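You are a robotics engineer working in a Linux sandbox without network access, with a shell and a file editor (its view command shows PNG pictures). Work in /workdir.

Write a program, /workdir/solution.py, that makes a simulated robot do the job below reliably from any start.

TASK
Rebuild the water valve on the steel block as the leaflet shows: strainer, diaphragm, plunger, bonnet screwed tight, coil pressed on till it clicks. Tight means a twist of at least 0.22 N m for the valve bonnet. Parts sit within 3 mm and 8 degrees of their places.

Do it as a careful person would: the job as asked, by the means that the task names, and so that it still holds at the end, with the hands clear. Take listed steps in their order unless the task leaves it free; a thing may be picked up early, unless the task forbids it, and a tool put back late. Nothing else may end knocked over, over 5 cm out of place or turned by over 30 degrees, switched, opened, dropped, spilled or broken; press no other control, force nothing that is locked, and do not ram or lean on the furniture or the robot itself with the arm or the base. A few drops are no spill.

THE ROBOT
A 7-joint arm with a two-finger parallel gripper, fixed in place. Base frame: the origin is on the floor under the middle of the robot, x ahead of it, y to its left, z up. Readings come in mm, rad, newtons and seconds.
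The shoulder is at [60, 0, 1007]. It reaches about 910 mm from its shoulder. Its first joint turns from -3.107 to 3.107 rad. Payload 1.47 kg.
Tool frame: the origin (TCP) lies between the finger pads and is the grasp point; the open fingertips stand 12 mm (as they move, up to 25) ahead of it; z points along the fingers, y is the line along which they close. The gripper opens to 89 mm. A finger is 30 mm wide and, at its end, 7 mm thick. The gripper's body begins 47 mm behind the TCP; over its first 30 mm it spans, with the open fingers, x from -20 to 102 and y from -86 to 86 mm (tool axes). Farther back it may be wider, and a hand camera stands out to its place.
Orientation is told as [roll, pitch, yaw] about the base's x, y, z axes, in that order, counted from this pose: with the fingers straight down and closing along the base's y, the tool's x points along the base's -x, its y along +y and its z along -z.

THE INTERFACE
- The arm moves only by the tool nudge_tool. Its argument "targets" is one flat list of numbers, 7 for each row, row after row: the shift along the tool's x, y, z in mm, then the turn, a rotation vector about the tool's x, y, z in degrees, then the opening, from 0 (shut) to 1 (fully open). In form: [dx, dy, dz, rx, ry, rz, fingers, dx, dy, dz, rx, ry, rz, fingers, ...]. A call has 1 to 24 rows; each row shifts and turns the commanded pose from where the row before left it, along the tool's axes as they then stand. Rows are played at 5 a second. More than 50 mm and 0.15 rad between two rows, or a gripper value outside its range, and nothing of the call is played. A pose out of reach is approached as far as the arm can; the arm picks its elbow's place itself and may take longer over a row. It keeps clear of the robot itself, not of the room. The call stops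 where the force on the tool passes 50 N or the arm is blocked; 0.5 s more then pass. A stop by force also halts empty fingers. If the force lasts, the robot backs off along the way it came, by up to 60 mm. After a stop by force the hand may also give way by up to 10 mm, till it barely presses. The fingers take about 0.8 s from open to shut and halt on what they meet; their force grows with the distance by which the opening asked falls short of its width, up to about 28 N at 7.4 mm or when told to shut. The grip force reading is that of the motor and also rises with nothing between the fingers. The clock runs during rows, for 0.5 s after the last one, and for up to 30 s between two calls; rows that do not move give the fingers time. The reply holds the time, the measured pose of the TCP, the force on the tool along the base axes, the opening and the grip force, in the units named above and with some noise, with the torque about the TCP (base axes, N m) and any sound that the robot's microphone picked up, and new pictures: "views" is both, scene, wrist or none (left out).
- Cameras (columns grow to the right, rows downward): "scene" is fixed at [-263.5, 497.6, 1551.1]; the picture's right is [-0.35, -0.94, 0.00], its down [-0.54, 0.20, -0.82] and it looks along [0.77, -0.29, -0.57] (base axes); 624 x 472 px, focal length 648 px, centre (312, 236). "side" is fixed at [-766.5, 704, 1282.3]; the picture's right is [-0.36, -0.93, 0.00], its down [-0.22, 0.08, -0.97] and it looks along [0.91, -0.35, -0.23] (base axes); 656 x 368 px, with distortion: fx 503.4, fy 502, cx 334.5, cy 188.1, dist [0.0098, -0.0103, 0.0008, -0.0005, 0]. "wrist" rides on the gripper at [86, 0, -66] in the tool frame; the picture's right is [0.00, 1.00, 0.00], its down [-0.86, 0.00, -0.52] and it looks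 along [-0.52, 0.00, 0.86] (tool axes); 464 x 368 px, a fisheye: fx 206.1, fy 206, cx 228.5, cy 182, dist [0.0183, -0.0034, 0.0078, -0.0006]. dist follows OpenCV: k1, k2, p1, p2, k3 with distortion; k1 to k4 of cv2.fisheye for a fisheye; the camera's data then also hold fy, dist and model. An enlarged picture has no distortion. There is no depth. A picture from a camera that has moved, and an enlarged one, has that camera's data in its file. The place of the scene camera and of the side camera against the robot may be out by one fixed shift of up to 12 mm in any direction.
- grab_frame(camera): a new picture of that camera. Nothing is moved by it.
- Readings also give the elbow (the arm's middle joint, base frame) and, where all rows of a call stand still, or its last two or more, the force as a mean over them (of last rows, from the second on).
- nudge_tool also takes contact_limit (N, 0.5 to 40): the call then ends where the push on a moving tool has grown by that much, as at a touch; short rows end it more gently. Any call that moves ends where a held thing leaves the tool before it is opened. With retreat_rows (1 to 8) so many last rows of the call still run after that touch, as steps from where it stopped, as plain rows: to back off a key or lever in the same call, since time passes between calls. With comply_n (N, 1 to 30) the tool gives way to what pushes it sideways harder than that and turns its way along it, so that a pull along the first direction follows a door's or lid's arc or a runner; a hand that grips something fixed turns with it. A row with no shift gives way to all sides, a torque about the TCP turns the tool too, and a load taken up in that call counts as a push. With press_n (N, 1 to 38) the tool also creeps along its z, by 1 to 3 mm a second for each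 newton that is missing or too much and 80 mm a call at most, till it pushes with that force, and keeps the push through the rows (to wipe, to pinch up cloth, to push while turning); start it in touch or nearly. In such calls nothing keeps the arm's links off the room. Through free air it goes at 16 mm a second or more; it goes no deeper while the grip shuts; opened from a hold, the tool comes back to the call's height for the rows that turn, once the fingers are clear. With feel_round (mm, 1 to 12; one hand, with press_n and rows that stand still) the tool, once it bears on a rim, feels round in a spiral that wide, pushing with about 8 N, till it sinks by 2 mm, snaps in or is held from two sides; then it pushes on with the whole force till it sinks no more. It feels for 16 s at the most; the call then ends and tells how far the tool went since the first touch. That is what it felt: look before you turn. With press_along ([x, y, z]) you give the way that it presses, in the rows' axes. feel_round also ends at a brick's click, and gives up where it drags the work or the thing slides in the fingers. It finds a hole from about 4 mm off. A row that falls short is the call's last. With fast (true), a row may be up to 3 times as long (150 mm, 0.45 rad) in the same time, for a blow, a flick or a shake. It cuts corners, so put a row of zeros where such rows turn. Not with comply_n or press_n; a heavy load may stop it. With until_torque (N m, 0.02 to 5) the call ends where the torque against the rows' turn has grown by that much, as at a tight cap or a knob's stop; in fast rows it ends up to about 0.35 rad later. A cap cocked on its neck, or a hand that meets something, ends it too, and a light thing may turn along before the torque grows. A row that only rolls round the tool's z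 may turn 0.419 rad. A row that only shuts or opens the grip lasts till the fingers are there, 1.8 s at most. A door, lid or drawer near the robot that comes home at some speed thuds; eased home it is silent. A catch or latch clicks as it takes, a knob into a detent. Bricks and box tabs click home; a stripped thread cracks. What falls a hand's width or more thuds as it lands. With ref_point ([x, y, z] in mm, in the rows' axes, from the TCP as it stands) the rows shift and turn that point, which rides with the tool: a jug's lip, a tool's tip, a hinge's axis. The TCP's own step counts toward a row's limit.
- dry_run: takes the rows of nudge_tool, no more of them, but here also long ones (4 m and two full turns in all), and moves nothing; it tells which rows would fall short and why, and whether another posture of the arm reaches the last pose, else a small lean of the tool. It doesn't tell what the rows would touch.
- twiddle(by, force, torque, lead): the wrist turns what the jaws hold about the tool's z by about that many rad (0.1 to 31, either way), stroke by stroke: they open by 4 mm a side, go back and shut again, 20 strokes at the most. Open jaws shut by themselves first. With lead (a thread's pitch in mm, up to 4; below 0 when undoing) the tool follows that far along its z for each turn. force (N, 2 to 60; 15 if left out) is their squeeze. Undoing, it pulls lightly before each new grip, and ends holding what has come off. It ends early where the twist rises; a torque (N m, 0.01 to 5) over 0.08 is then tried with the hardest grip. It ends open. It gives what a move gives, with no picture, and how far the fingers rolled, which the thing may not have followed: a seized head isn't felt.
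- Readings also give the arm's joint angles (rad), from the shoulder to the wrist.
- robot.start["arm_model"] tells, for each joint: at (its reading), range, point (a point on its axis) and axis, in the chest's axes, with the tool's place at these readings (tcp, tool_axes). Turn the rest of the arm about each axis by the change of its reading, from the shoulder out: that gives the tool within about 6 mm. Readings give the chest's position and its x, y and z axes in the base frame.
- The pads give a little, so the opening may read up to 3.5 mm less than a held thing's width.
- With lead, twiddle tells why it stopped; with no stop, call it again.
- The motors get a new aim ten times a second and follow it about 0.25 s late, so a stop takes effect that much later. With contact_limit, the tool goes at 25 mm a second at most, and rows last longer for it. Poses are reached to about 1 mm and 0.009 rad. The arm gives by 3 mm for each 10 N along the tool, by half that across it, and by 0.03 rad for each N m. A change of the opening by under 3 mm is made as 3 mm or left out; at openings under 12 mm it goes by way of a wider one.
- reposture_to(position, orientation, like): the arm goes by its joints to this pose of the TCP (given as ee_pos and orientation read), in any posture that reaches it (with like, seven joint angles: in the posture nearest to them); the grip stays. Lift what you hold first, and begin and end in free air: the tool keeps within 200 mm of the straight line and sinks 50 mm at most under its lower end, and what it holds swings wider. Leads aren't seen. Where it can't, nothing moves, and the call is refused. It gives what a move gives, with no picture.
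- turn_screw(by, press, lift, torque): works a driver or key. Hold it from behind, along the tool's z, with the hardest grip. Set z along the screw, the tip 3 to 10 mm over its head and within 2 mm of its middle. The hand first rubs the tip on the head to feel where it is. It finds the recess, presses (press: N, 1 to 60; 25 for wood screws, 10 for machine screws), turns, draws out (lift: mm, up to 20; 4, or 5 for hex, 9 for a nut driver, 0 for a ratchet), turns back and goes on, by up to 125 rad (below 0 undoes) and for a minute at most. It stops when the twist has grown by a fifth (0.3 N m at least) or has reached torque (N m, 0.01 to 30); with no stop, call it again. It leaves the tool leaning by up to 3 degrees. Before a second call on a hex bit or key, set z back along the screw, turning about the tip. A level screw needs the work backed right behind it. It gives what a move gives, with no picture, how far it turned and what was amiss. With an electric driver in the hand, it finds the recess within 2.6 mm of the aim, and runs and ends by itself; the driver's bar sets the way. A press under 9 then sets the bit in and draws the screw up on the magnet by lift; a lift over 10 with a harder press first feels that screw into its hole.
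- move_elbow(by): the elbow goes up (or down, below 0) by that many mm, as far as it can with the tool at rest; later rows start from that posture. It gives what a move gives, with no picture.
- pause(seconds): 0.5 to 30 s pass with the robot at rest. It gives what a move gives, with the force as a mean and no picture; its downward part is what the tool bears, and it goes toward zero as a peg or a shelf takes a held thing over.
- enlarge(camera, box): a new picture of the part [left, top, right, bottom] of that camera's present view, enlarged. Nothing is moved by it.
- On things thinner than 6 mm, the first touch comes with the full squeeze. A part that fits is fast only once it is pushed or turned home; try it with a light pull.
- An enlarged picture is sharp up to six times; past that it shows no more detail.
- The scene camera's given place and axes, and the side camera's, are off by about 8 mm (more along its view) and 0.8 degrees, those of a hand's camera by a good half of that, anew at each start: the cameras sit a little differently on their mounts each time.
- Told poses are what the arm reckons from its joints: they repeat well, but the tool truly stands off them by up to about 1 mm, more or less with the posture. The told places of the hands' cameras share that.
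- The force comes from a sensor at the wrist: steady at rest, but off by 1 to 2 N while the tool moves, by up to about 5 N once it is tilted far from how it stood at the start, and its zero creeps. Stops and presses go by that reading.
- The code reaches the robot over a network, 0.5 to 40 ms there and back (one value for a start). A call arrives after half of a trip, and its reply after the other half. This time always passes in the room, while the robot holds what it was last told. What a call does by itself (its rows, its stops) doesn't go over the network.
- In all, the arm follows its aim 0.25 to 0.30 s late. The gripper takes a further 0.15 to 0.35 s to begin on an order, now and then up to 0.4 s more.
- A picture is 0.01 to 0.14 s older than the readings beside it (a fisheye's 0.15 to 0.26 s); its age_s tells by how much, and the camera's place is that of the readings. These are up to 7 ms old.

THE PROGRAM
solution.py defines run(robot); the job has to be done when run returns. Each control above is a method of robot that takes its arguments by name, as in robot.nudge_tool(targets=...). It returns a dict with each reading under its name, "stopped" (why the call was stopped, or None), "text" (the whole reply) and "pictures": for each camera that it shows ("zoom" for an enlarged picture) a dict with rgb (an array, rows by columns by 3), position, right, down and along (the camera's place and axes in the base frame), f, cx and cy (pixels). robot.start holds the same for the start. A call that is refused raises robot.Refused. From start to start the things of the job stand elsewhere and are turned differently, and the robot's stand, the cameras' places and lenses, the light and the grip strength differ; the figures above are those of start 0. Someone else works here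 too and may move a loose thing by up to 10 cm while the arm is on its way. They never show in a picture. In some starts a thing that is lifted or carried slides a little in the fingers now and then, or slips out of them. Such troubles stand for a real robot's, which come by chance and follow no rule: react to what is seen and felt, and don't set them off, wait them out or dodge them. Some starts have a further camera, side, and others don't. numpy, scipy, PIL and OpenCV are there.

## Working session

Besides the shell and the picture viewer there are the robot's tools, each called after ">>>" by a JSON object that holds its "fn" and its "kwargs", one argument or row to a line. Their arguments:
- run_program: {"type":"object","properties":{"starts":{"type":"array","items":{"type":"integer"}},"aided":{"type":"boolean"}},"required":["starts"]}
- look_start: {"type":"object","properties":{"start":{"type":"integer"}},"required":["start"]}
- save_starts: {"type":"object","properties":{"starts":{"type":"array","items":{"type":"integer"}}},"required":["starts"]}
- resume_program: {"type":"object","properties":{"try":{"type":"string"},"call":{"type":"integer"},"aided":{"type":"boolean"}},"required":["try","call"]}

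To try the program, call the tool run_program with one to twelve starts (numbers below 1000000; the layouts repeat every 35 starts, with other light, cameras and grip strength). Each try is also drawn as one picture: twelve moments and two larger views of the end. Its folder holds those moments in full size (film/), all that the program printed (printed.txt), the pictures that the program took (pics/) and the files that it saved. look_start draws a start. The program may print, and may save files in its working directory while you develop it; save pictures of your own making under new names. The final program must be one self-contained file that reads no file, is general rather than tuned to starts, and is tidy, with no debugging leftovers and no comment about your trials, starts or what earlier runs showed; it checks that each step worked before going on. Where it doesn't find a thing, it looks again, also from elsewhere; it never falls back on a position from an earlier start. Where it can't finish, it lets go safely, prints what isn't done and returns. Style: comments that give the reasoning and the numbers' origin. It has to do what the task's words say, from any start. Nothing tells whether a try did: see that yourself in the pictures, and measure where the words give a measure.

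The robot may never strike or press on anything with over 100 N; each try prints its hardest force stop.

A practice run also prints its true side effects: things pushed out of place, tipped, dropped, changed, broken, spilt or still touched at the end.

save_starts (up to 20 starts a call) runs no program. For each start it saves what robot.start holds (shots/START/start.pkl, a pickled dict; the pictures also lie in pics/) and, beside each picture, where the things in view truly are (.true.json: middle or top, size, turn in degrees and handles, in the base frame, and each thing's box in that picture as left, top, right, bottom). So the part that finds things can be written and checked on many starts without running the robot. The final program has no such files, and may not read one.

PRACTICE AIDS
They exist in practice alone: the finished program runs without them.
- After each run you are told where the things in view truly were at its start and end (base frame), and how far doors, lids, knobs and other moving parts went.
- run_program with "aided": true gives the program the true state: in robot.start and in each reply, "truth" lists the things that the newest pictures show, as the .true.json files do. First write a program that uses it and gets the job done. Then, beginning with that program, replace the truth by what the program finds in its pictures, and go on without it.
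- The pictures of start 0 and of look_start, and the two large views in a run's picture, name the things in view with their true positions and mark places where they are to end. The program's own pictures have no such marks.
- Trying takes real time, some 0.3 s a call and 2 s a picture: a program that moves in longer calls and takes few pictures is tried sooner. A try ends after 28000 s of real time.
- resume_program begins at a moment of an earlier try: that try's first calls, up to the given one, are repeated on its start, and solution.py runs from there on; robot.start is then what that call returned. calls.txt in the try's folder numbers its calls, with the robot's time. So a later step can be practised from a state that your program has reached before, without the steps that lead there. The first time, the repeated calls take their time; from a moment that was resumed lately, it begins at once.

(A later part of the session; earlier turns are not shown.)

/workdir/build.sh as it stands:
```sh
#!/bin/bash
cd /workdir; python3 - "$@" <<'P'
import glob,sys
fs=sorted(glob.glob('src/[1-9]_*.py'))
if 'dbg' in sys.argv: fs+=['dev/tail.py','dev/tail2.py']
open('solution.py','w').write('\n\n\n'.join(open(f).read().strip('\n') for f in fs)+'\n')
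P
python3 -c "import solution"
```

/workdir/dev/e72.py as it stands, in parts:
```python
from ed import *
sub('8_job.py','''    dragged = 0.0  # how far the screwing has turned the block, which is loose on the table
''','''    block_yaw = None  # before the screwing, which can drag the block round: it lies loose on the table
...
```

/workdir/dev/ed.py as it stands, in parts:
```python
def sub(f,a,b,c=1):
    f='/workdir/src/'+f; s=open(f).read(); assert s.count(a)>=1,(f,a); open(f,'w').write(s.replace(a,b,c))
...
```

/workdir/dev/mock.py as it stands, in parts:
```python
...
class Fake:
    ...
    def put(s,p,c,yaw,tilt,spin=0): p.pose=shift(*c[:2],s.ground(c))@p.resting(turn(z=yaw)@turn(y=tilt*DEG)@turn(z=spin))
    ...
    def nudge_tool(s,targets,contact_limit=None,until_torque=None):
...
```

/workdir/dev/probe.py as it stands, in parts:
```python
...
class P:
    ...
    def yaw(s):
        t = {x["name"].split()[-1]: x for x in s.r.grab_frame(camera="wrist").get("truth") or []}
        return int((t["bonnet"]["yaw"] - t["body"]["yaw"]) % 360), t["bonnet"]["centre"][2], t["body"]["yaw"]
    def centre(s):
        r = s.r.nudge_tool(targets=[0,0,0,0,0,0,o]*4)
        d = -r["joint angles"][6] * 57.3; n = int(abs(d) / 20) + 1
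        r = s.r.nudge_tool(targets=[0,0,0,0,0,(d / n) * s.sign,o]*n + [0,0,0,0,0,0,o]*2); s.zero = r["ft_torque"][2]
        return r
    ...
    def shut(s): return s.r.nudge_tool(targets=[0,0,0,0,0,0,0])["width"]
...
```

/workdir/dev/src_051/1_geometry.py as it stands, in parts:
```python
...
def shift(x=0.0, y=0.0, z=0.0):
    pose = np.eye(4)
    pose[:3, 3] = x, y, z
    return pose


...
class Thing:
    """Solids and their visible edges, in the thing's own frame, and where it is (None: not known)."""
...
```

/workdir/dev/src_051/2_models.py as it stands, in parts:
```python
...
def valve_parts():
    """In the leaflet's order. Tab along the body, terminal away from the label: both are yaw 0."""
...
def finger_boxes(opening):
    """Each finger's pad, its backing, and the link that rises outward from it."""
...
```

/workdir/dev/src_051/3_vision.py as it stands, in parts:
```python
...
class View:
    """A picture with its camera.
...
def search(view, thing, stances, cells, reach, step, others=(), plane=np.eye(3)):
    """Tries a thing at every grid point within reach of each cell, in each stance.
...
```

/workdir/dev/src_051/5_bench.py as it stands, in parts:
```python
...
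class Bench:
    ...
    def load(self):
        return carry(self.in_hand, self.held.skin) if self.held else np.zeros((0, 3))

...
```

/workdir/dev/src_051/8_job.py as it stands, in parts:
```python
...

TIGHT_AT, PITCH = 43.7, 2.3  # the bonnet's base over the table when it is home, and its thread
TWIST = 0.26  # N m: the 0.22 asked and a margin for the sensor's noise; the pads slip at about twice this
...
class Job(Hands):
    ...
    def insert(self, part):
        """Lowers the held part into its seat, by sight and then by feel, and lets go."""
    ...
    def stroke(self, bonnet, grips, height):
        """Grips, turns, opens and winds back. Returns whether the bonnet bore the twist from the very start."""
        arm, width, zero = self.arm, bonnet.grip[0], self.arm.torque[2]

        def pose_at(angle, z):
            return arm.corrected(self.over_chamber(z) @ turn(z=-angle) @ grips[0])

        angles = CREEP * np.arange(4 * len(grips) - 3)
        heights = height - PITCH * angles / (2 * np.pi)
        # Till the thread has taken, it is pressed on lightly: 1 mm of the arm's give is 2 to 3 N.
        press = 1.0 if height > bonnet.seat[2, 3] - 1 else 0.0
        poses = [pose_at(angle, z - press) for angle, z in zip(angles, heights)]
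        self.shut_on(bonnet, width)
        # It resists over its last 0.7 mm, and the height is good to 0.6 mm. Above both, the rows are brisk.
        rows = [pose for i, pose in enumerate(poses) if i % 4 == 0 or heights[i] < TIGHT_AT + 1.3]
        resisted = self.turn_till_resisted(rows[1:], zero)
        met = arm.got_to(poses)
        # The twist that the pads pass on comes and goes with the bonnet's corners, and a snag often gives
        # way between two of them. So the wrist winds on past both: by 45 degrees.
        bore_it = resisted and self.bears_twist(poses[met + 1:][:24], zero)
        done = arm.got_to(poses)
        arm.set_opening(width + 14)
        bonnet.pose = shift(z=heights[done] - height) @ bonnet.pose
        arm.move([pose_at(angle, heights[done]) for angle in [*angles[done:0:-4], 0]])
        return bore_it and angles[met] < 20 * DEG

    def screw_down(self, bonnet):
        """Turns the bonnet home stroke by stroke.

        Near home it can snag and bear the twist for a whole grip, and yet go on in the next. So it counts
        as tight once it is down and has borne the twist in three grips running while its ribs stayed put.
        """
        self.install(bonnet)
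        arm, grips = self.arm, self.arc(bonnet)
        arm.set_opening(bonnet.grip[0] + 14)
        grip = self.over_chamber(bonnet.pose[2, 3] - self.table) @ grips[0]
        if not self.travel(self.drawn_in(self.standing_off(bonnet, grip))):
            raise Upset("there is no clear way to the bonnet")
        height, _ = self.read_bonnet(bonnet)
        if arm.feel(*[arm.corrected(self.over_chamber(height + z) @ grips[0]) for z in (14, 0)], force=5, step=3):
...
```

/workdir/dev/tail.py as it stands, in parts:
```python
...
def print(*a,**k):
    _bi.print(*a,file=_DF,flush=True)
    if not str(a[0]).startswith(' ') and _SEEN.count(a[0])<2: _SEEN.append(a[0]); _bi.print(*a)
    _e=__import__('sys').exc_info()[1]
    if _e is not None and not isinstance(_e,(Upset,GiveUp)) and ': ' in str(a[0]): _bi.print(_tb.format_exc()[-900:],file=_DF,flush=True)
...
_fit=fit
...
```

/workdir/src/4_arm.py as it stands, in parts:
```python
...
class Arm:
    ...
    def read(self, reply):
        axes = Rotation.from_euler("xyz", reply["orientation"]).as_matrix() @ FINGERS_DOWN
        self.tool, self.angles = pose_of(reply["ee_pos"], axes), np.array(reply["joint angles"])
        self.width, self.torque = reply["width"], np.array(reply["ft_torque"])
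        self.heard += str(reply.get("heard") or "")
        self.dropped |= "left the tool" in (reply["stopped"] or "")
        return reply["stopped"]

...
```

>>> {"fn": "resume_program", "kwargs": {
  "try": "043_start1",
  "call": 387,
  "aided": true
}}

```text
start 1: the program ran to its end; ended at 516 s after 41 calls; force stops 0; side effects: wv bonnet is still touched; picture: runs/056_start1/film.png
truly, at the start (base frame, mm): water valve body middle [729.0, 97.0, 778.0], turned -161.0 degrees; inlet strainer middle [554.0, 133.0, 771.0], turned 171.0 degrees; valve diaphragm middle [418.0, 172.0, 768.0], turned -26.0 degrees; valve plunger middle [404.0, 131.0, 772.0], turned -61.0 degrees; valve bonnet middle [528.0, 75.0, 786.0], turned 171.0 degrees; solenoid coil middle [443.0, 87.0, 772.0], turned 171.0 degrees; valve parts board middle [487.0, 110.0, 757.0], turned 171.0 degrees
truly, at the end (base frame, mm): water valve body middle [724.0, 98.0, 778.0], turned -164.0 degrees; inlet strainer middle [764.0, 109.0, 805.0], turned -164.0 degrees; valve bonnet middle [705.0, 92.0, 822.0], turned 80.0 degrees; solenoid coil middle [443.0, 87.0, 772.0], turned 171.0 degrees; water valve leaflet middle [699.0, -126.0, 883.0], turned -176.0 degrees; valve parts board middle [488.0, 110.0, 757.0], turned 171.0 degrees; lower dishwasher rack middle [885.0, -100.0, 541.0], turned -90.0 degrees; dish sponge middle [769.0, -336.0, 766.0]
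w 44.9 [0.23, -0.08, 0.05] [-5.4, -0.8, 8.3] 0.166 (240, 821.0, -167.0)
   0 3 23 -16 (240, 822.0, -167.0)
   -0.3 2 22 -32 -31 -41 -28 4 -37 -51 -32 (241, 822.0, -167.0)
   -1 -58 -82 -27 -2 -17 -8 -61 -55 -74 -66 (244, 822.0, -164.0)
   -2 -61 -58 -54 -47 -46 -35 -34 -32 -25 -21 (244, 822.0, -164.0)
```

```bash
cd /workdir; ./build.sh dbg; cat > dev/t72.py <<'E'
import pickle,sys,numpy as np,glob,re
sys.path.insert(0,'/workdir')
import solution as S
from solution import *
import builtins; print=builtins.print
bon=valve_parts()[3]
for d in sorted(glob.glob('/workdir/runs/043_*')):
    idx=[int(re.search(r'pic (\d+)',l)[1])-1 for l in open(d+'/dbg.txt') if 'read_bonnet' in l]
    L=pickle.load(open(d+'/log.pkl','rb')); out=[];tot=0;prev=None;p0=None
    for i in idx[1:]:
        l=L[i]; v=View(l['pic'],l['mend'],Thing("f",finger_boxes(l['width'])+HAND_BOXES[:1],pose=l['tool']))
        f=max(l['fits'],key=lambda f:f['share']); t=l['truth']
        rel=t['bonnet']['yaw']-t['body']['yaw']
        if prev is not None: tot+=(prev-rel+20)%360-20
        prev=rel
        if p0 is None: p0=f['pose']; b0=t['body']['centre'],t['body']['yaw']
        if (t['body']['centre'],t['body']['yaw'])!=b0: out.append(f'[{tot:.0f} moved]'); break
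        g=shift(*(p0[:2,3]),f['pose'][2,3])
        pose,sh=S._fit([v],bon,g,[.01,.01,2,0,0,0],1.5)
        out.append(f'{tot:.0f}:{pose[2,3]-p0[2,3]+tot*2.3/360:+.2f}')
    print(d[-9:],f'z0 {p0[2,3]-l["table"]:.2f}',' '.join(out),flush=True); del L
E
python3 dev/t72.py
```

```text
43_start1 z0 51.23 0:+0.02 295:-0.42 589:-0.22 884:-0.53 [1134 moved]
3_start10 z0 51.05 0:+0.11 294:-0.03 590:-0.50 886:-0.26 [1105 moved]
_start104 z0 51.32 0:+0.12 106:-0.16 212:-0.47 318:-1.25 423:-0.11 530:-1.68 633:-1.24 740:+1.07 [843 moved]
_start108 z0 51.34 0:+0.15 295:-0.21 590:-0.36 884:-0.50 1146:-0.26 1165:-0.26 [1165 moved]
43_start2 z0 51.36 0:-0.02 295:-0.17 590:-0.32 885:-0.58 1142:-0.31 [1165 moved]
3_start28 z0 51.14 0:+0.10 296:+0.41 590:+0.33 885:-0.56 1181:+0.27 [1201 moved]
3_start30 z0 51.11 0:+0.11 295:-0.36 590:-0.34 885:-0.35 1167:-0.35 [1166 moved]
43_start4 z0 51.20 0:+0.07 296:+0.19 591:+0.09 886:-0.60 1175:+0.21 [1177 moved]
3_start60 z0 51.29 0:+0.07 295:-0.55 591:-0.06 886:-0.32 1134:-0.42 1166:-0.38 [1166 moved]
3_start72 z0 51.54 0:+0.08 295:-0.23 590:-0.41 885:-0.55 1179:-0.19 [1184 moved]
3_start85 z0 50.89 0:+0.09 295:-0.27 589:-0.04 884:-0.20 [1165 moved]
3_start99 z0 50.95 0:+0.05 294:-0.18 589:+0.12 884:-0.21 [1177 moved]
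```

```bash
cd /workdir; cat dev/probe.py > solution.py; cat >> solution.py <<'E'
def run(robot):
    p = P(robot)
    def left(): return (p.yaw()[0] - 240 + 20) % 360 - 20
    for deg in 7, 1.9, 7, 1.9, 20:
        for k in range(6):
            if left() > 130: break
            p.centre(); p.shut()
            robot.nudge_tool(targets=[0,0,-0.05,0,0,-7,0]*8); robot.nudge_tool(targets=[0,0,0,0,0,0,o]*4)
        r = robot.nudge_tool(targets=[0,0,0,0,0,0,o]*4)
        d = (-2.0 - r["joint angles"][6]) * 57.3; n = int(abs(d) / 20) + 1
        r = robot.nudge_tool(targets=[0,0,0,0,0,d / n,o]*n + [0,0,0,0,0,0,o]*2); p.shut()
        out = [left()]
        for tq in .08, .08, .14, .14, .2, .2, .3, .3, .45, .45:
            for _ in range(4):
                n = 24 if deg < 5 else int(100 / deg)
                r = robot.nudge_tool(targets=[0,0,round(deg * 2.5 / 360, 1),0,0,deg,0]*n, until_torque=tq)
                if r["stopped"] or r["joint angles"][6] > 1.0: break
            out.append(f'{tq}:{left()}({r["ft_torque"][2]:.2f}{"" if r["stopped"] else " end"})')
            if r["joint angles"][6] > 1.0: break
        print(deg, *out, p.yaw())
E
```

```text
(no output)
```

>>> {"fn": "resume_program", "kwargs": {
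  "try": "043_start1",
  "call": 387,
  "aided": true
}}

```text
start 1: the program ran to its end; ended at 815 s after 243 calls; force stops 0; side effects: wv bonnet is still touched; picture: runs/057_start1/film.png
truly, at the start (base frame, mm): water valve body middle [729.0, 97.0, 778.0], turned -161.0 degrees; inlet strainer middle [554.0, 133.0, 771.0], turned 171.0 degrees; valve diaphragm middle [418.0, 172.0, 768.0], turned -26.0 degrees; valve plunger middle [404.0, 131.0, 772.0], turned -61.0 degrees; valve bonnet middle [528.0, 75.0, 786.0], turned 171.0 degrees; solenoid coil middle [443.0, 87.0, 772.0], turned 171.0 degrees; valve parts board middle [487.0, 110.0, 757.0], turned 171.0 degrees
truly, at the end (base frame, mm): water valve body middle [723.0, 98.0, 778.0], turned -166.0 degrees; inlet strainer middle [763.0, 108.0, 805.0], turned -166.0 degrees; valve bonnet middle [703.0, 94.0, 821.0], turned 63.0 degrees; solenoid coil middle [443.0, 87.0, 772.0], turned 171.0 degrees; water valve leaflet middle [699.0, -126.0, 883.0], turned -176.0 degrees; valve parts board middle [488.0, 110.0, 757.0], turned 171.0 degrees; lower dishwasher rack middle [885.0, -100.0, 541.0], turned -90.0 degrees; dish sponge middle [769.0, -336.0, 766.0]
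7 163 0.08:79(-0.03) 0.08:62(-0.03) 0.14:41(-0.06) 0.14:5(0.03) 0.2:0(-0.08) 0.2:5(-0.03) 0.3:7(-0.11) 0.3:7(0.01) (247, 821.0, -167.0)
1.9 183 0.08:81(-0.07) 0.08:75(0.01) 0.14:68(-0.04) 0.14:67(-0.07) 0.2:67(-0.05) 0.2:1(-0.05) (241, 821.0, -167.0)
7 144 0.08:62(-0.04) 0.08:53(-0.36) 0.14:49(-0.06) 0.14:52(-0.10) 0.2:55(-0.01) 0.2:39(-0.08) 0.3:25(-0.03) 0.3:13(-0.08) 0.45:-1(-0.06) 0.45:-1(-0.18) (239, 821.0, -166.0)
1.9 154 0.08:72(-0.04) 0.08:65(-0.08) 0.14:58(-0.03) 0.14:54(-0.07) 0.2:40(0.04) 0.2:28(-0.04) 0.3:17(0.23 end) (257, 822.0, -166.0)
20 39 0.08:-11(-0.01) 0.08:-10(-0.02) 0.14:-11(0.02) 0.14:-11(0.00) 0.2:-11(0.07 end) (229, 821.0, -166.0)
```

```bash
cd /workdir; cat dev/probe.py > solution.py; cat >> solution.py <<'E'
def run(robot):
    p = P(robot)
    def left(): return (p.yaw()[0] - 240 + 200) % 360 - 200
    for deg in 20, 23, 12, 20, 7, 23:
        for k in range(8):
            if left() > 50: break
            p.centre(); p.shut()
            robot.nudge_tool(targets=[0,0,-0.05,0,0,-7,0]*7); robot.nudge_tool(targets=[0,0,0,0,0,0,o]*4)
        r = robot.nudge_tool(targets=[0,0,0,0,0,0,o]*4)
        d = (-2.4 - r["joint angles"][6]) * 57.3; n = int(abs(d) / 20) + 1
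        r = robot.nudge_tool(targets=[0,0,0,0,0,d / n,o]*n + [0,0,0,0,0,0,o]*2); p.shut()
        a = left(); n = min(24, int(250 / deg))
        r = robot.nudge_tool(targets=[0,0,round(deg * 2.5 / 360, 1),0,0,deg,0]*n)
        print(deg, a, "->", left(), r["stopped"], r.get("heard"), r["ft_torque"], p.yaw())
        robot.nudge_tool(targets=[0,0,0,0,0,0,o]*4 + [0,0,-1,0,0,0,o])
E
```

```text
(no output)
```

>>> {"fn": "resume_program", "kwargs": {
  "try": "043_start1",
  "call": 387,
  "aided": true
}}

```text
start 1: the program ran to its end; ended at 746 s after 185 calls; force stops 0; side effects: none; picture: runs/058_start1/film.png
truly, at the start (base frame, mm): water valve body middle [729.0, 97.0, 778.0], turned -161.0 degrees; inlet strainer middle [554.0, 133.0, 771.0], turned 171.0 degrees; valve diaphragm middle [418.0, 172.0, 768.0], turned -26.0 degrees; valve plunger middle [404.0, 131.0, 772.0], turned -61.0 degrees; valve bonnet middle [528.0, 75.0, 786.0], turned 171.0 degrees; solenoid coil middle [443.0, 87.0, 772.0], turned 171.0 degrees; valve parts board middle [487.0, 110.0, 757.0], turned 171.0 degrees
truly, at the end (base frame, mm): water valve body middle [723.0, 96.0, 778.0], turned -171.0 degrees; inlet strainer middle [764.0, 103.0, 805.0], turned -170.0 degrees; valve bonnet middle [703.0, 93.0, 822.0], turned 46.0 degrees; solenoid coil middle [443.0, 87.0, 772.0], turned 171.0 degrees; water valve leaflet middle [699.0, -126.0, 883.0], turned -176.0 degrees; valve parts board middle [488.0, 110.0, 757.0], turned 171.0 degrees; lower dishwasher rack middle [885.0, -100.0, 541.0], turned -90.0 degrees; dish sponge middle [769.0, -336.0, 766.0]
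20 95 -> 0 None None [0.07, -0.06, -0.05] (240, 821.0, -169.0)
23 66 -> -1 None None [0.12, 0.28, 0.33] (239, 821.0, -172.0)
12 95 -> -15 None None [0.17, -0.05, 0.46] (225, 821.0, -172.0)
20 36 -> -14 None None [0.15, 0.1, 0.1] (226, 821.0, -171.0)
7 85 -> -71 None None [0.13, 0.07, -0.04] (169, 821.0, -171.0)
23 57 -> -23 None None [0.04, 0.06, 0.28] (217, 821.0, -171.0)
```

```bash
cd /workdir/dev; python3 - <<'E'
from ed import *
sub('8_job.py','TIGHT_AT, PITCH = 43.7, 2.3 ','TIGHT_AT, PITCH = 43.7, 2.4 ')
sub('8_job.py','''        Near home it can snag and bear the twist for a whole grip, and yet go on in the next. So it counts
        as tight once it is down and has borne the twist in three grips running while its ribs stayed put.
''','''        Over its last quarter turn it sticks and slips, so one stop proves little. It counts as tight
        once it is down and has borne the twist in three grips running while its ribs stayed put.
''')
sub('8_job.py','''        # The twist that the pads pass on comes and goes with the bonnet's corners, and a snag often gives
        # way between two of them. So the wrist winds on past both: by 45 degrees.
''','''        # The twist that the pads pass on rises and falls every 30 degrees as they slide round the bonnet.
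        # So the wrist winds on by 45, which takes in a peak wherever it began.
''')
E
cd ..; ./build.sh; awk 'length>120' solution.py; python3 -m pyflakes solution.py 2>&1 | head; python3 - <<'E'
import ast,re,collections
s=open('/workdir/solution.py').read(); t=ast.parse(s)
defs=set()
for n in ast.walk(t):
    if isinstance(n,(ast.FunctionDef,ast.ClassDef)): defs.add(n.name)
    if isinstance(n,ast.Name) and isinstance(n.ctx,ast.Store): defs.add(n.id)
    if isinstance(n,ast.Attribute) and isinstance(n.ctx,ast.Store): defs.add(n.attr)
    if isinstance(n,ast.alias): defs.add(n.asname or n.name)
used=collections.Counter()
for n in ast.walk(t):
    if isinstance(n,ast.Name) and isinstance(n.ctx,ast.Load): used[n.id]+=1
    if isinstance(n,ast.Attribute) and isinstance(n.ctx,ast.Load): used[n.attr]+=1
print('unused',[d for d in defs if not used[d]])
for f in ast.walk(t):
    if isinstance(f,ast.FunctionDef):
        st={n.id for n in ast.walk(f) if isinstance(n,ast.Name) and isinstance(n.ctx,ast.Store)}|{a.arg for a in f.args.args}
        ld={n.id for n in ast.walk(f) if isinstance(n,ast.Name) and isinstance(n.ctx,ast.Load)}
        u=st-ld-{'_','self'}
        if u: print(f.name,u)
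E
grep -n -i -E "truth|open\(|pickle|debug|start [0-9]|run [0-9]" solution.py; cd dev; timeout 500 python3 -u mock.py 22 2>&1 | tail -12
```

```text
python3.13: No module named pyflakes
unused ['run', '_']
22 done 370.9999999999898 266 42.23166227340698 ['strainer', 'diaphragm', 'plunger', 'bonnet', 'coil']
```

```bash
cd /workdir; ./build.sh; cp solution.py dev/sol_clean_059.py; wc -l solution.py; tail -12 solution.py; python3 - <<'E'
used=set(range(39))|set(range(40,47))|{48,54,57,60,63,67,68,69,71,72,73,76,80,85,95,96,97,99,103,104,108,138}
import glob,re
used|={int(re.search(r'start(\d+)',d)[1]) for d in glob.glob('/workdir/runs/*')}
print(sorted(used))
print([ (s,s%35) for s in range(210,245)])
E
```

```text
2084 solution.py
                self.let_go_by_feel()
            self.stand_clear()


def run(robot):
    job = Job(robot)
    try:
        job.rebuild()
        print("The valve is rebuilt.")
    except GiveUp as reason:
        job.let_go_safely()
        print(f"Stopped: {reason}. Not done: {', '.join(name for name, _ in job.to_do)}.")
[0, 1, 2, 3, 4, 5, 6, 7, 8, 9, 10, 11, 12, 13, 14, 15, 16, 17, 18, 19, 20, 21, 22, 23, 24, 25, 26, 27, 28, 29, 30, 31, 32, 33, 34, 35, 36, 37, 38, 40, 41, 42, 43, 44, 45, 46, 48, 54, 57, 60, 63, 67, 68, 69, 71, 72, 73, 76, 80, 85, 95, 96, 97, 99, 103, 104, 108, 138]
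[(210, 0), (211, 1), (212, 2), (213, 3), (214, 4), (215, 5), (216, 6), (217, 7), (218, 8), (219, 9), (220, 10), (221, 11), (222, 12), (223, 13), (224, 14), (225, 15), (226, 16), (227, 17), (228, 18), (229, 19), (230, 20), (231, 21), (232, 22), (233, 23), (234, 24), (235, 25), (236, 26), (237, 27), (238, 28), (239, 29), (240, 30), (241, 31), (242, 32), (243, 33), (244, 34)]
```

>>> {"fn": "run_program", "kwargs": {
  "starts": [210,213,215,217,219,222,224,226,228,232,236,241]
}}

```text
start 210: the program ran to its end; ended at 920 s after 691 calls; force stops 0; side effects: none; picture: runs/059_start210/film.png
truly, at the start (base frame, mm): water valve body middle [711.0, 86.0, 778.0], turned 113.0 degrees; inlet strainer middle [557.0, 164.0, 771.0], turned 180.0 degrees; valve diaphragm middle [495.0, 164.0, 768.0], turned 180.0 degrees; valve plunger middle [495.0, 83.0, 772.0], turned 87.0 degrees; valve bonnet middle [540.0, 102.0, 786.0], turned 180.0 degrees; solenoid coil middle [441.0, 113.0, 772.0], turned -58.0 degrees; valve parts board middle [495.0, 130.0, 757.0], turned 180.0 degrees; water valve leaflet middle [664.0, -127.0, 883.0], turned 180.0 degrees
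truly, at the end (base frame, mm): water valve body middle [708.0, 89.0, 778.0], turned 109.0 degrees; inlet strainer middle [722.0, 49.0, 805.0], turned 109.0 degrees; valve diaphragm middle [702.0, 108.0, 803.0], turned 172.0 degrees; valve bonnet middle [702.0, 108.0, 821.0], turned -30.0 degrees; solenoid coil middle [699.0, 107.0, 830.0], turned 109.0 degrees; water valve leaflet middle [664.0, -127.0, 883.0], turned 180.0 degrees; valve parts board middle [495.0, 130.0, 757.0], turned -180.0 degrees; carrot top middle [497.0, -318.0, 762.0], turned -150.0 degrees; lemon peel middle [535.0, -340.0, 763.0], turned 90.0 degrees; scrap saucer middle [510.0, -340.0, 760.0], turned 0.0 degrees; dirty plate middle [765.0, 20.0, 516.0], turned 40.0 degrees; celery stub middle [498.0, -360.0, 762.0], turned -30.0 degrees
truly, parts that move: spray bottle trigger turns from 0 (shut) to 20 (open) degrees: -0 at the start, -0 to -0 on the way, -0 at the end; pizza box left lid wing turns from 90 (shut) to 0 (open) degrees: 0 at the start, 0 to 0 on the way, 0 at the end; pizza box lid flap turns from 90 (shut) to 0 (open) degrees: 0 at the start, 0 to 0 on the way, 0 at the end; pizza box lid turns from 90 (shut) to 0 (open) degrees: 0 at the start, 0 to 0 on the way, 0 at the end; pizza box left back ear turns from 90 (shut) to 0 (open) degrees: 0 at the start, 0 to 0 on the way, 0 at the end
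fit the strainer: the move was stopped (stopped in row 7: the held thing left the tool; the commanded pose is now the measured one)
fit the diaphragm: the diaphragm is not where it was
fit the bonnet: the move was stopped (stopped in row 7: the held thing left the tool; the commanded pose is now the measured one)
fit the bonnet: the move was stopped (stopped in row 8: the held thing left the tool; the commanded pose is now the measured one)
fit the coil: the move was stopped (stopped in row 16: the held thing left the tool; the commanded pose is now the measured one)
The valve is rebuilt.

start 213: the program ran to its end; ended at 740 s after 458 calls; force stops 0; side effects: none; picture: runs/059_start213/film.png
truly, at the start (base frame, mm): water valve body middle [721.0, 209.0, 778.0], turned 137.0 degrees; inlet strainer middle [539.0, 317.0, 759.0], turned 1.0 degrees; valve diaphragm middle [491.0, 273.0, 768.0], turned -25.0 degrees; valve plunger middle [418.0, 237.0, 772.0], turned 79.0 degrees; valve bonnet middle [511.0, 193.0, 781.0], turned -13.0 degrees; solenoid coil middle [430.0, 189.0, 772.0], turned -27.0 degrees; valve parts board middle [488.0, 226.0, 757.0], turned 171.0 degrees; water valve leaflet middle [693.0, -10.0, 883.0], turned 179.0 degrees
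truly, at the end (base frame, mm): water valve body middle [721.0, 209.0, 778.0], turned 137.0 degrees; inlet strainer middle [706.0, 222.0, 807.0], turned -89.0 degrees; valve diaphragm middle [541.0, 247.0, 768.0], turned -48.0 degrees; valve plunger middle [418.0, 237.0, 772.0], turned 79.0 degrees; valve bonnet middle [510.0, 196.0, 781.0], turned 55.0 degrees; solenoid coil middle [430.0, 189.0, 772.0], turned -27.0 degrees; valve parts board middle [488.0, 226.0, 757.0], turned 171.0 degrees; water valve leaflet middle [693.0, -10.0, 883.0], turned 179.0 degrees
fit the strainer: there is no clear way to the valve with the strainer
fit the strainer: the move was stopped (stopped in row 12: the held thing left the tool; the commanded pose is now the measured one)
fit the diaphragm: the hand met something on its way down
fit the diaphragm: the hand met something on its way down
fit the diaphragm: the hand met something on its way down
fit the diaphragm: the hand met something on its way down
fit the diaphragm: the hand met something on its way down
fit the diaphragm: the hand met something on its way down
fit the diaphragm: the hand met something on its way down
fit the diaphragm: the hand met something on its way down
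fit the diaphragm: the hand met something on its way down
fit the diaphragm: the hand met something on its way down
Stopped: 10 attempts to fit the diaphragm failed. Not done: fit the diaphragm, fit the plunger, fit the bonnet, screw the bonnet tight, fit the coil, press the coil home, check the result, take the hand away.

start 215: the program ran to its end; ended at 829 s after 616 calls; force stops 0; side effects: none; picture: runs/059_start215/film.png
truly, at the start (base frame, mm): water valve body middle [702.0, 293.0, 778.0], turned 120.0 degrees; inlet strainer middle [392.0, 199.0, 763.0], turned 149.0 degrees; valve diaphragm middle [495.0, 314.0, 768.0], turned -180.0 degrees; valve plunger middle [404.0, 269.0, 772.0], turned 156.0 degrees; valve bonnet middle [510.0, 245.0, 781.0], turned 98.0 degrees; solenoid coil middle [455.0, 251.0, 772.0], turned -180.0 degrees; carrot top middle [497.0, -168.0, 762.0], turned -150.0 degrees; scrap saucer middle [510.0, -190.0, 760.0], turned 0.0 degrees; celery stub middle [498.0, -210.0, 762.0], turned -30.0 degrees; lemon peel middle [535.0, -190.0, 763.0], turned 90.0 degrees; water valve leaflet middle [746.0, 44.0, 883.0], turned 178.0 degrees
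truly, at the end (base frame, mm): water valve body middle [700.0, 293.0, 778.0], turned 119.0 degrees; inlet strainer middle [720.0, 257.0, 805.0], turned 120.0 degrees; valve diaphragm middle [690.0, 311.0, 804.0], turned -60.0 degrees; valve plunger middle [690.0, 311.0, 821.0], turned 153.0 degrees; valve bonnet middle [690.0, 311.0, 821.0], turned 49.0 degrees; solenoid coil middle [687.0, 309.0, 830.0], turned 119.0 degrees; valve parts board middle [495.0, 280.0, 757.0], turned 180.0 degrees; water valve leaflet middle [746.0, 44.0, 883.0], turned 178.0 degrees
fit the diaphragm: the diaphragm is not where it was
fit the diaphragm: the move was stopped (stopped in row 5: the held thing left the tool; the commanded pose is now the measured one)
fit the diaphragm: the diaphragm is not where it was
fit the diaphragm: the diaphragm does not rest as it seemed to
The valve is rebuilt.

start 217: the program ran to its end; ended at 552 s after 442 calls; force stops 0; side effects: none; picture: runs/059_start217/film.png
truly, at the start (base frame, mm): water valve body middle [673.0, 251.0, 778.0], turned -48.0 degrees; inlet strainer middle [504.0, 243.0, 771.0], turned 179.0 degrees; valve diaphragm middle [425.0, 179.0, 768.0], turned -32.0 degrees; valve plunger middle [475.0, 240.0, 772.0], turned -38.0 degrees; valve bonnet middle [486.0, 181.0, 786.0], turned 179.0 degrees; solenoid coil middle [368.0, 207.0, 772.0], turned 106.0 degrees; valve parts board middle [441.0, 209.0, 757.0], turned 179.0 degrees
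truly, at the end (base frame, mm): water valve body middle [671.0, 254.0, 778.0], turned -56.0 degrees; inlet strainer middle [648.0, 288.0, 805.0], turned 123.0 degrees; valve diaphragm middle [683.0, 237.0, 804.0], turned -37.0 degrees; valve plunger middle [683.0, 237.0, 821.0], turned -56.0 degrees; valve bonnet middle [682.0, 237.0, 821.0], turned 88.0 degrees; solenoid coil middle [685.0, 239.0, 830.0], turned -59.0 degrees; water valve leaflet middle [638.0, -6.0, 883.0], turned 171.0 degrees; valve parts board middle [441.0, 209.0, 757.0], turned 179.0 degrees; carrot top middle [447.0, -218.0, 762.0], turned -150.0 degrees; lemon peel middle [485.0, -240.0, 763.0], turned 90.0 degrees
truly, parts that move: spray bottle trigger turns from 0 (shut) to 20 (open) degrees: -0 at the start, -0 to -0 on the way, -0 at the end; pizza box left lid wing turns from 90 (shut) to 0 (open) degrees: 0 at the start, 0 to 0 on the way, 0 at the end; pizza box lid flap turns from 90 (shut) to 0 (open) degrees: 0 at the start, 0 to 0 on the way, 0 at the end; pizza box lid turns from 90 (shut) to 0 (open) degrees: 0 at the start, 0 to 0 on the way, 0 at the end
The valve is rebuilt.

start 219: the program ran to its end; ended at 835 s after 548 calls; force stops 0; side effects: none; picture: runs/059_start219/film.png
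truly, at the start (base frame, mm): water valve body middle [331.0, 452.0, 778.0], turned -144.0 degrees; inlet strainer middle [445.0, 306.0, 771.0], turned 14.0 degrees; valve diaphragm middle [502.0, 283.0, 768.0], turned -39.0 degrees; valve plunger middle [548.0, 245.0, 772.0], turned -39.0 degrees; valve bonnet middle [507.0, 359.0, 786.0], turned -39.0 degrees; solenoid coil middle [573.0, 306.0, 772.0], turned -39.0 degrees; valve parts board middle [524.0, 309.0, 757.0], turned -39.0 degrees
truly, at the end (base frame, mm): water valve body middle [321.0, 446.0, 778.0], turned -160.0 degrees; inlet strainer middle [360.0, 460.0, 805.0], turned 21.0 degrees; valve diaphragm middle [302.0, 440.0, 804.0], turned -46.0 degrees; valve plunger middle [303.0, 440.0, 821.0], turned -68.0 degrees; valve bonnet middle [302.0, 439.0, 822.0], turned 87.0 degrees; solenoid coil middle [573.0, 305.0, 772.0], turned -30.0 degrees; valve parts board middle [524.0, 309.0, 757.0], turned -39.0 degrees; water valve leaflet middle [498.0, 625.0, 883.0], turned -48.0 degrees; carrot top middle [828.0, 612.0, 762.0], turned -15.0 degrees; scrap saucer middle [834.0, 636.0, 760.0], turned 135.0 degrees; lemon peel middle [817.0, 654.0, 763.0], turned -135.0 degrees; celery stub middle [857.0, 642.0, 762.0], turned 105.0 degrees
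fit the plunger: the seat of the plunger is out of reach
fit the bonnet: the seat of the bonnet is out of reach
screw the bonnet tight: there is no clear way to the bonnet
fit the coil: there is no clear way to the valve with the coil
fit the coil: the seat of the coil is out of reach
fit the coil: the seat of the coil is out of reach
fit the coil: the seat of the coil is out of reach
fit the coil: there is no clear way to the valve with the coil
fit the coil: the seat of the coil is out of reach
fit the coil: the seat of the coil is out of reach
fit the coil: the seat of the coil is out of reach
fit the coil: the seat of the coil is out of reach
fit the coil: there is no clear way to the valve with the coil
Stopped: 10 attempts to fit the coil failed. Not done: fit the coil, press the coil home, check the result, take the hand away.

start 222: the program ran to its end; ended at 586 s after 476 calls; force stops 0; side effects: none; picture: runs/059_start222/film.png
truly, at the start (base frame, mm): water valve body middle [657.0, 321.0, 778.0], turned -105.0 degrees; inlet strainer middle [507.0, 314.0, 771.0], turned 180.0 degrees; valve diaphragm middle [403.0, 328.0, 768.0], turned -115.0 degrees; valve plunger middle [355.0, 220.0, 772.0], turned -52.0 degrees; valve bonnet middle [490.0, 252.0, 786.0], turned -180.0 degrees; solenoid coil middle [405.0, 251.0, 772.0], turned -180.0 degrees; valve parts board middle [445.0, 280.0, 757.0], turned 180.0 degrees
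truly, at the end (base frame, mm): water valve body middle [649.0, 323.0, 778.0], turned -115.0 degrees; inlet strainer middle [666.0, 361.0, 805.0], turned -116.0 degrees; valve diaphragm middle [640.0, 305.0, 803.0], turned -136.0 degrees; valve plunger middle [640.0, 305.0, 821.0], turned -70.0 degrees; valve bonnet middle [640.0, 305.0, 821.0], turned -1.0 degrees; solenoid coil middle [643.0, 304.0, 830.0], turned -115.0 degrees; valve parts board middle [445.0, 280.0, 757.0], turned 180.0 degrees; water valve leaflet middle [728.0, 45.0, 883.0], turned 168.0 degrees
truly, parts that move: pizza box lid flap turns from 90 (shut) to 0 (open) degrees: 0 at the start, 0 to 0 on the way, 0 at the end
The valve is rebuilt.

start 224: the program ran to its end; ended at 653 s after 511 calls; force stops 0; side effects: none; picture: runs/059_start224/film.png
truly, at the start (base frame, mm): water valve body middle [634.0, 327.0, 778.0], turned 101.0 degrees; inlet strainer middle [501.0, 329.0, 771.0], turned -73.0 degrees; valve diaphragm middle [435.0, 312.0, 768.0], turned 168.0 degrees; valve plunger middle [355.0, 300.0, 772.0], turned -123.0 degrees; valve bonnet middle [490.0, 252.0, 786.0], turned -180.0 degrees; solenoid coil middle [405.0, 251.0, 772.0], turned -180.0 degrees; valve parts board middle [445.0, 280.0, 757.0], turned -180.0 degrees
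truly, at the end (base frame, mm): water valve body middle [633.0, 327.0, 778.0], turned 100.0 degrees; inlet strainer middle [641.0, 286.0, 805.0], turned -79.0 degrees; valve diaphragm middle [630.0, 346.0, 804.0], turned 172.0 degrees; valve plunger middle [629.0, 347.0, 821.0], turned -123.0 degrees; valve bonnet middle [630.0, 346.0, 821.0], turned 84.0 degrees; solenoid coil middle [627.0, 346.0, 830.0], turned 99.0 degrees; water valve leaflet middle [647.0, 59.0, 883.0], turned -173.0 degrees; valve parts board middle [445.0, 280.0, 757.0], turned 180.0 degrees
fit the plunger: the move was stopped (stopped in row 4: the held thing left the tool; the commanded pose is now the measured one)
fit the plunger: the move was stopped (stopped in row 4: the held thing left the tool; the commanded pose is now the measured one)
The valve is rebuilt.

start 226: the program ran to its end; ended at 560 s after 425 calls; force stops 0; side effects: none; picture: runs/059_start226/film.png
truly, at the start (base frame, mm): water valve body middle [650.0, 173.0, 778.0], turned 77.0 degrees; inlet strainer middle [445.0, 259.0, 763.0], turned 1.0 degrees; valve diaphragm middle [432.0, 212.0, 768.0], turned 180.0 degrees; valve plunger middle [395.0, 231.0, 772.0], turned 45.0 degrees; valve bonnet middle [477.0, 150.0, 786.0], turned 180.0 degrees; solenoid coil middle [354.0, 139.0, 772.0], turned 126.0 degrees; carrot top middle [447.0, -268.0, 762.0], turned -150.0 degrees; lemon peel middle [485.0, -290.0, 763.0], turned 90.0 degrees; scrap saucer middle [460.0, -290.0, 760.0], turned 0.0 degrees; celery stub middle [448.0, -310.0, 762.0], turned -30.0 degrees; water valve leaflet middle [662.0, -60.0, 883.0], turned 175.0 degrees; dish sponge middle [667.0, -286.0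, 766.0]; dirty mug middle [630.0, -475.0, 813.0], turned 40.0 degrees
truly, at the end (base frame, mm): water valve body middle [648.0, 174.0, 778.0], turned 72.0 degrees; inlet strainer middle [636.0, 134.0, 805.0], turned 72.0 degrees; valve diaphragm middle [654.0, 194.0, 804.0], turned 170.0 degrees; valve plunger middle [654.0, 194.0, 821.0], turned 36.0 degrees; valve bonnet middle [654.0, 194.0, 821.0], turned 86.0 degrees; solenoid coil middle [651.0, 194.0, 830.0], turned 73.0 degrees; water valve leaflet middle [662.0, -60.0, 883.0], turned 175.0 degrees; valve parts board middle [432.0, 178.0, 757.0], turned 180.0 degrees; dish sponge middle [667.0, -286.0, 766.0]; carrot top middle [447.0, -268.0, 762.0], turned -150.0 degrees; lemon peel middle [485.0, -290.0, 763.0], turned 90.0 degrees; scrap saucer middle [460.0, -290.0, 760.0], turned 0.0 degrees
truly, parts that move: pizza box left lid wing turns from 90 (shut) to 0 (open) degrees: 0 at the start, 0 to 0 on the way, 0 at the end; pizza box lid turns from 90 (shut) to 0 (open) degrees: 0 at the start, 0 to 0 on the way, 0 at the end; pizza box lid flap turns from 90 (shut) to 0 (open) degrees: 0 at the start, 0 to 0 on the way, 0 at the end
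fit the coil: the coil is not where it was
The valve is rebuilt.

start 228: the program ran to its end; ended at 578 s after 458 calls; force stops 0; side effects: none; picture: runs/059_start228/film.png
truly, at the start (base frame, mm): water valve body middle [625.0, 314.0, 778.0], turned -110.0 degrees; inlet strainer middle [459.0, 343.0, 771.0], turned -175.0 degrees; valve diaphragm middle [397.0, 338.0, 768.0], turned -175.0 degrees; valve plunger middle [291.0, 279.0, 764.0], turned 29.0 degrees; valve bonnet middle [447.0, 280.0, 786.0], turned -175.0 degrees; solenoid coil middle [362.0, 272.0, 772.0], turned -175.0 degrees; valve parts board middle [400.0, 304.0, 757.0], turned -175.0 degrees
truly, at the end (base frame, mm): water valve body middle [624.0, 314.0, 778.0], turned -111.0 degrees; inlet strainer middle [640.0, 353.0, 805.0], turned -111.0 degrees; valve diaphragm middle [617.0, 295.0, 804.0], turned 172.0 degrees; valve plunger middle [617.0, 296.0, 821.0], turned 37.0 degrees; valve bonnet middle [617.0, 295.0, 821.0], turned 107.0 degrees; solenoid coil middle [620.0, 294.0, 830.0], turned -111.0 degrees; valve parts board middle [400.0, 304.0, 757.0], turned -175.0 degrees; water valve leaflet middle [568.0, 61.0, 883.0], turned -179.0 degrees
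truly, parts that move: pizza box lid flap turns from 90 (shut) to 0 (open) degrees: 0 at the start, 0 to 0 on the way, 0 at the end
press the coil home: the move was stopped (stopped in row 2: the held thing left the tool; the commanded pose is now the measured one)
The valve is rebuilt.

start 232: the program ran to its end; ended at 572 s after 446 calls; force stops 0; side effects: none; picture: runs/059_start232/film.png
truly, at the start (base frame, mm): water valve body middle [658.0, 166.0, 778.0], turned 176.0 degrees; inlet strainer middle [502.0, 178.0, 771.0], turned 179.0 degrees; valve diaphragm middle [458.0, 184.0, 768.0], turned -126.0 degrees; valve plunger middle [380.0, 179.0, 772.0], turned 179.0 degrees; valve bonnet middle [485.0, 116.0, 786.0], turned 179.0 degrees; solenoid coil middle [400.0, 116.0, 772.0], turned 179.0 degrees; valve parts board middle [440.0, 144.0, 757.0], turned 179.0 degrees; water valve leaflet middle [657.0, -71.0, 883.0], turned -174.0 degrees
truly, at the end (base frame, mm): water valve body middle [654.0, 166.0, 778.0], turned 170.0 degrees; inlet strainer middle [694.0, 159.0, 805.0], turned 169.0 degrees; valve diaphragm middle [634.0, 169.0, 803.0], turned -133.0 degrees; valve plunger middle [634.0, 169.0, 820.0], turned 168.0 degrees; valve bonnet middle [634.0, 169.0, 821.0], turned -5.0 degrees; solenoid coil middle [633.0, 166.0, 830.0], turned 169.0 degrees; valve parts board middle [440.0, 144.0, 757.0], turned 179.0 degrees; water valve leaflet middle [657.0, -71.0, 883.0], turned -174.0 degrees
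truly, parts that move: pizza box lid flap turns from 90 (shut) to 0 (open) degrees: 0 at the start, 0 to 0 on the way, 0 at the end
The valve is rebuilt.

start 236: the program ran to its end; ended at 814 s after 542 calls; force stops 0; side effects: none; picture: runs/059_start236/film.png
truly, at the start (base frame, mm): water valve body middle [684.0, 205.0, 778.0], turned 91.0 degrees; inlet strainer middle [500.0, 323.0, 759.0], turned 176.0 degrees; valve diaphragm middle [493.0, 255.0, 768.0], turned 174.0 degrees; valve plunger middle [409.0, 290.0, 772.0], turned 39.0 degrees; valve bonnet middle [491.0, 193.0, 781.0], turned 31.0 degrees; solenoid coil middle [424.0, 218.0, 772.0], turned 173.0 degrees; valve parts board middle [490.0, 221.0, 757.0], turned 174.0 degrees
truly, at the end (base frame, mm): water valve body middle [682.0, 205.0, 778.0], turned 90.0 degrees; inlet strainer middle [683.0, 163.0, 805.0], turned -89.0 degrees; valve diaphragm middle [683.0, 225.0, 804.0], turned 175.0 degrees; valve plunger middle [683.0, 226.0, 821.0], turned 32.0 degrees; valve bonnet middle [682.0, 225.0, 821.0], turned 41.0 degrees; solenoid coil middle [679.0, 225.0, 830.0], turned 91.0 degrees; water valve leaflet middle [626.0, -15.0, 883.0], turned -174.0 degrees; valve parts board middle [490.0, 221.0, 757.0], turned 174.0 degrees; carrot top middle [447.0, -218.0, 762.0], turned -150.0 degrees; lemon peel middle [485.0, -240.0, 763.0], turned 90.0 degrees; scrap saucer middle [460.0, -240.0, 760.0], turned 0.0 degrees
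truly, parts that move: pizza box left lid wing turns from 90 (shut) to 0 (open) degrees: 0 at the start, 0 to 0 on the way, 0 at the end; pizza box lid flap turns from 90 (shut) to 0 (open) degrees: 0 at the start, 0 to 0 on the way, 0 at the end; pizza box lid turns from 90 (shut) to 0 (open) degrees: 0 at the start, 0 to 0 on the way, 0 at the end; pizza box left back ear turns from 90 (shut) to 0 (open) degrees: 0 at the start, 0 to 0 on the way, 0 at the end
fit the strainer: the move was stopped (stopped in row 10: the held thing left the tool; the commanded pose is now the measured one)
fit the plunger: the move was stopped (stopped in row 7: the held thing left the tool; the commanded pose is now the measured one)
fit the bonnet: the bonnet is not where it was
fit the coil: the move was stopped (stopped in row 5: the held thing left the tool; the commanded pose is now the measured one)
The valve is rebuilt.

start 241: the program ran to its end; ended at 639 s after 582 calls; force stops 0; side effects: none; picture: runs/059_start241/film.png
truly, at the start (base frame, mm): water valve body middle [463.0, 362.0, 778.0], turned -79.0 degrees; inlet strainer middle [465.0, 212.0, 771.0], turned -90.0 degrees; valve diaphragm middle [450.0, 159.0, 768.0], turned 12.0 degrees; valve plunger middle [509.0, 72.0, 772.0], turned 19.0 degrees; valve bonnet middle [527.0, 195.0, 786.0], turned -90.0 degrees; solenoid coil middle [528.0, 110.0, 772.0], turned -90.0 degrees
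truly, at the end (base frame, mm): water valve body middle [463.0, 362.0, 778.0], turned -79.0 degrees; inlet strainer middle [491.0, 234.0, 766.0], turned -132.0 degrees; valve diaphragm middle [450.0, 159.0, 768.0], turned 12.0 degrees; valve plunger middle [509.0, 72.0, 772.0], turned 19.0 degrees; valve bonnet middle [527.0, 195.0, 786.0], turned -90.0 degrees; solenoid coil middle [528.0, 110.0, 772.0], turned -90.0 degrees; valve parts board middle [499.0, 150.0, 757.0], turned -90.0 degrees; carrot top middle [918.0, 147.0, 762.0], turned -60.0 degrees
truly, parts that move: pizza box left lid wing turns from 90 (shut) to 0 (open) degrees: 0 at the start, 0 to 0 on the way, 0 at the end; spray bottle trigger turns from 0 (shut) to 20 (open) degrees: -0 at the start, -0 to -0 on the way, -0 at the end
fit the strainer: the move was stopped (stopped in row 5: the held thing left the tool; the commanded pose is now the measured one)
fit the strainer: the strainer is not where it was
fit the strainer: the strainer is nowhere to be seen
fit the strainer: the strainer is nowhere to be seen
fit the strainer: there is no room to take the strainer
fit the strainer: the strainer is nowhere to be seen
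fit the strainer: the strainer is nowhere to be seen
fit the strainer: there is no room to take the strainer
fit the strainer: the strainer is nowhere to be seen
fit the strainer: the strainer is nowhere to be seen
Stopped: 10 attempts to fit the strainer failed. Not done: fit the strainer, fit the diaphragm, fit the plunger, fit the bonnet, screw the bonnet tight, fit the coil, press the coil home, check the result, take the hand away.
```

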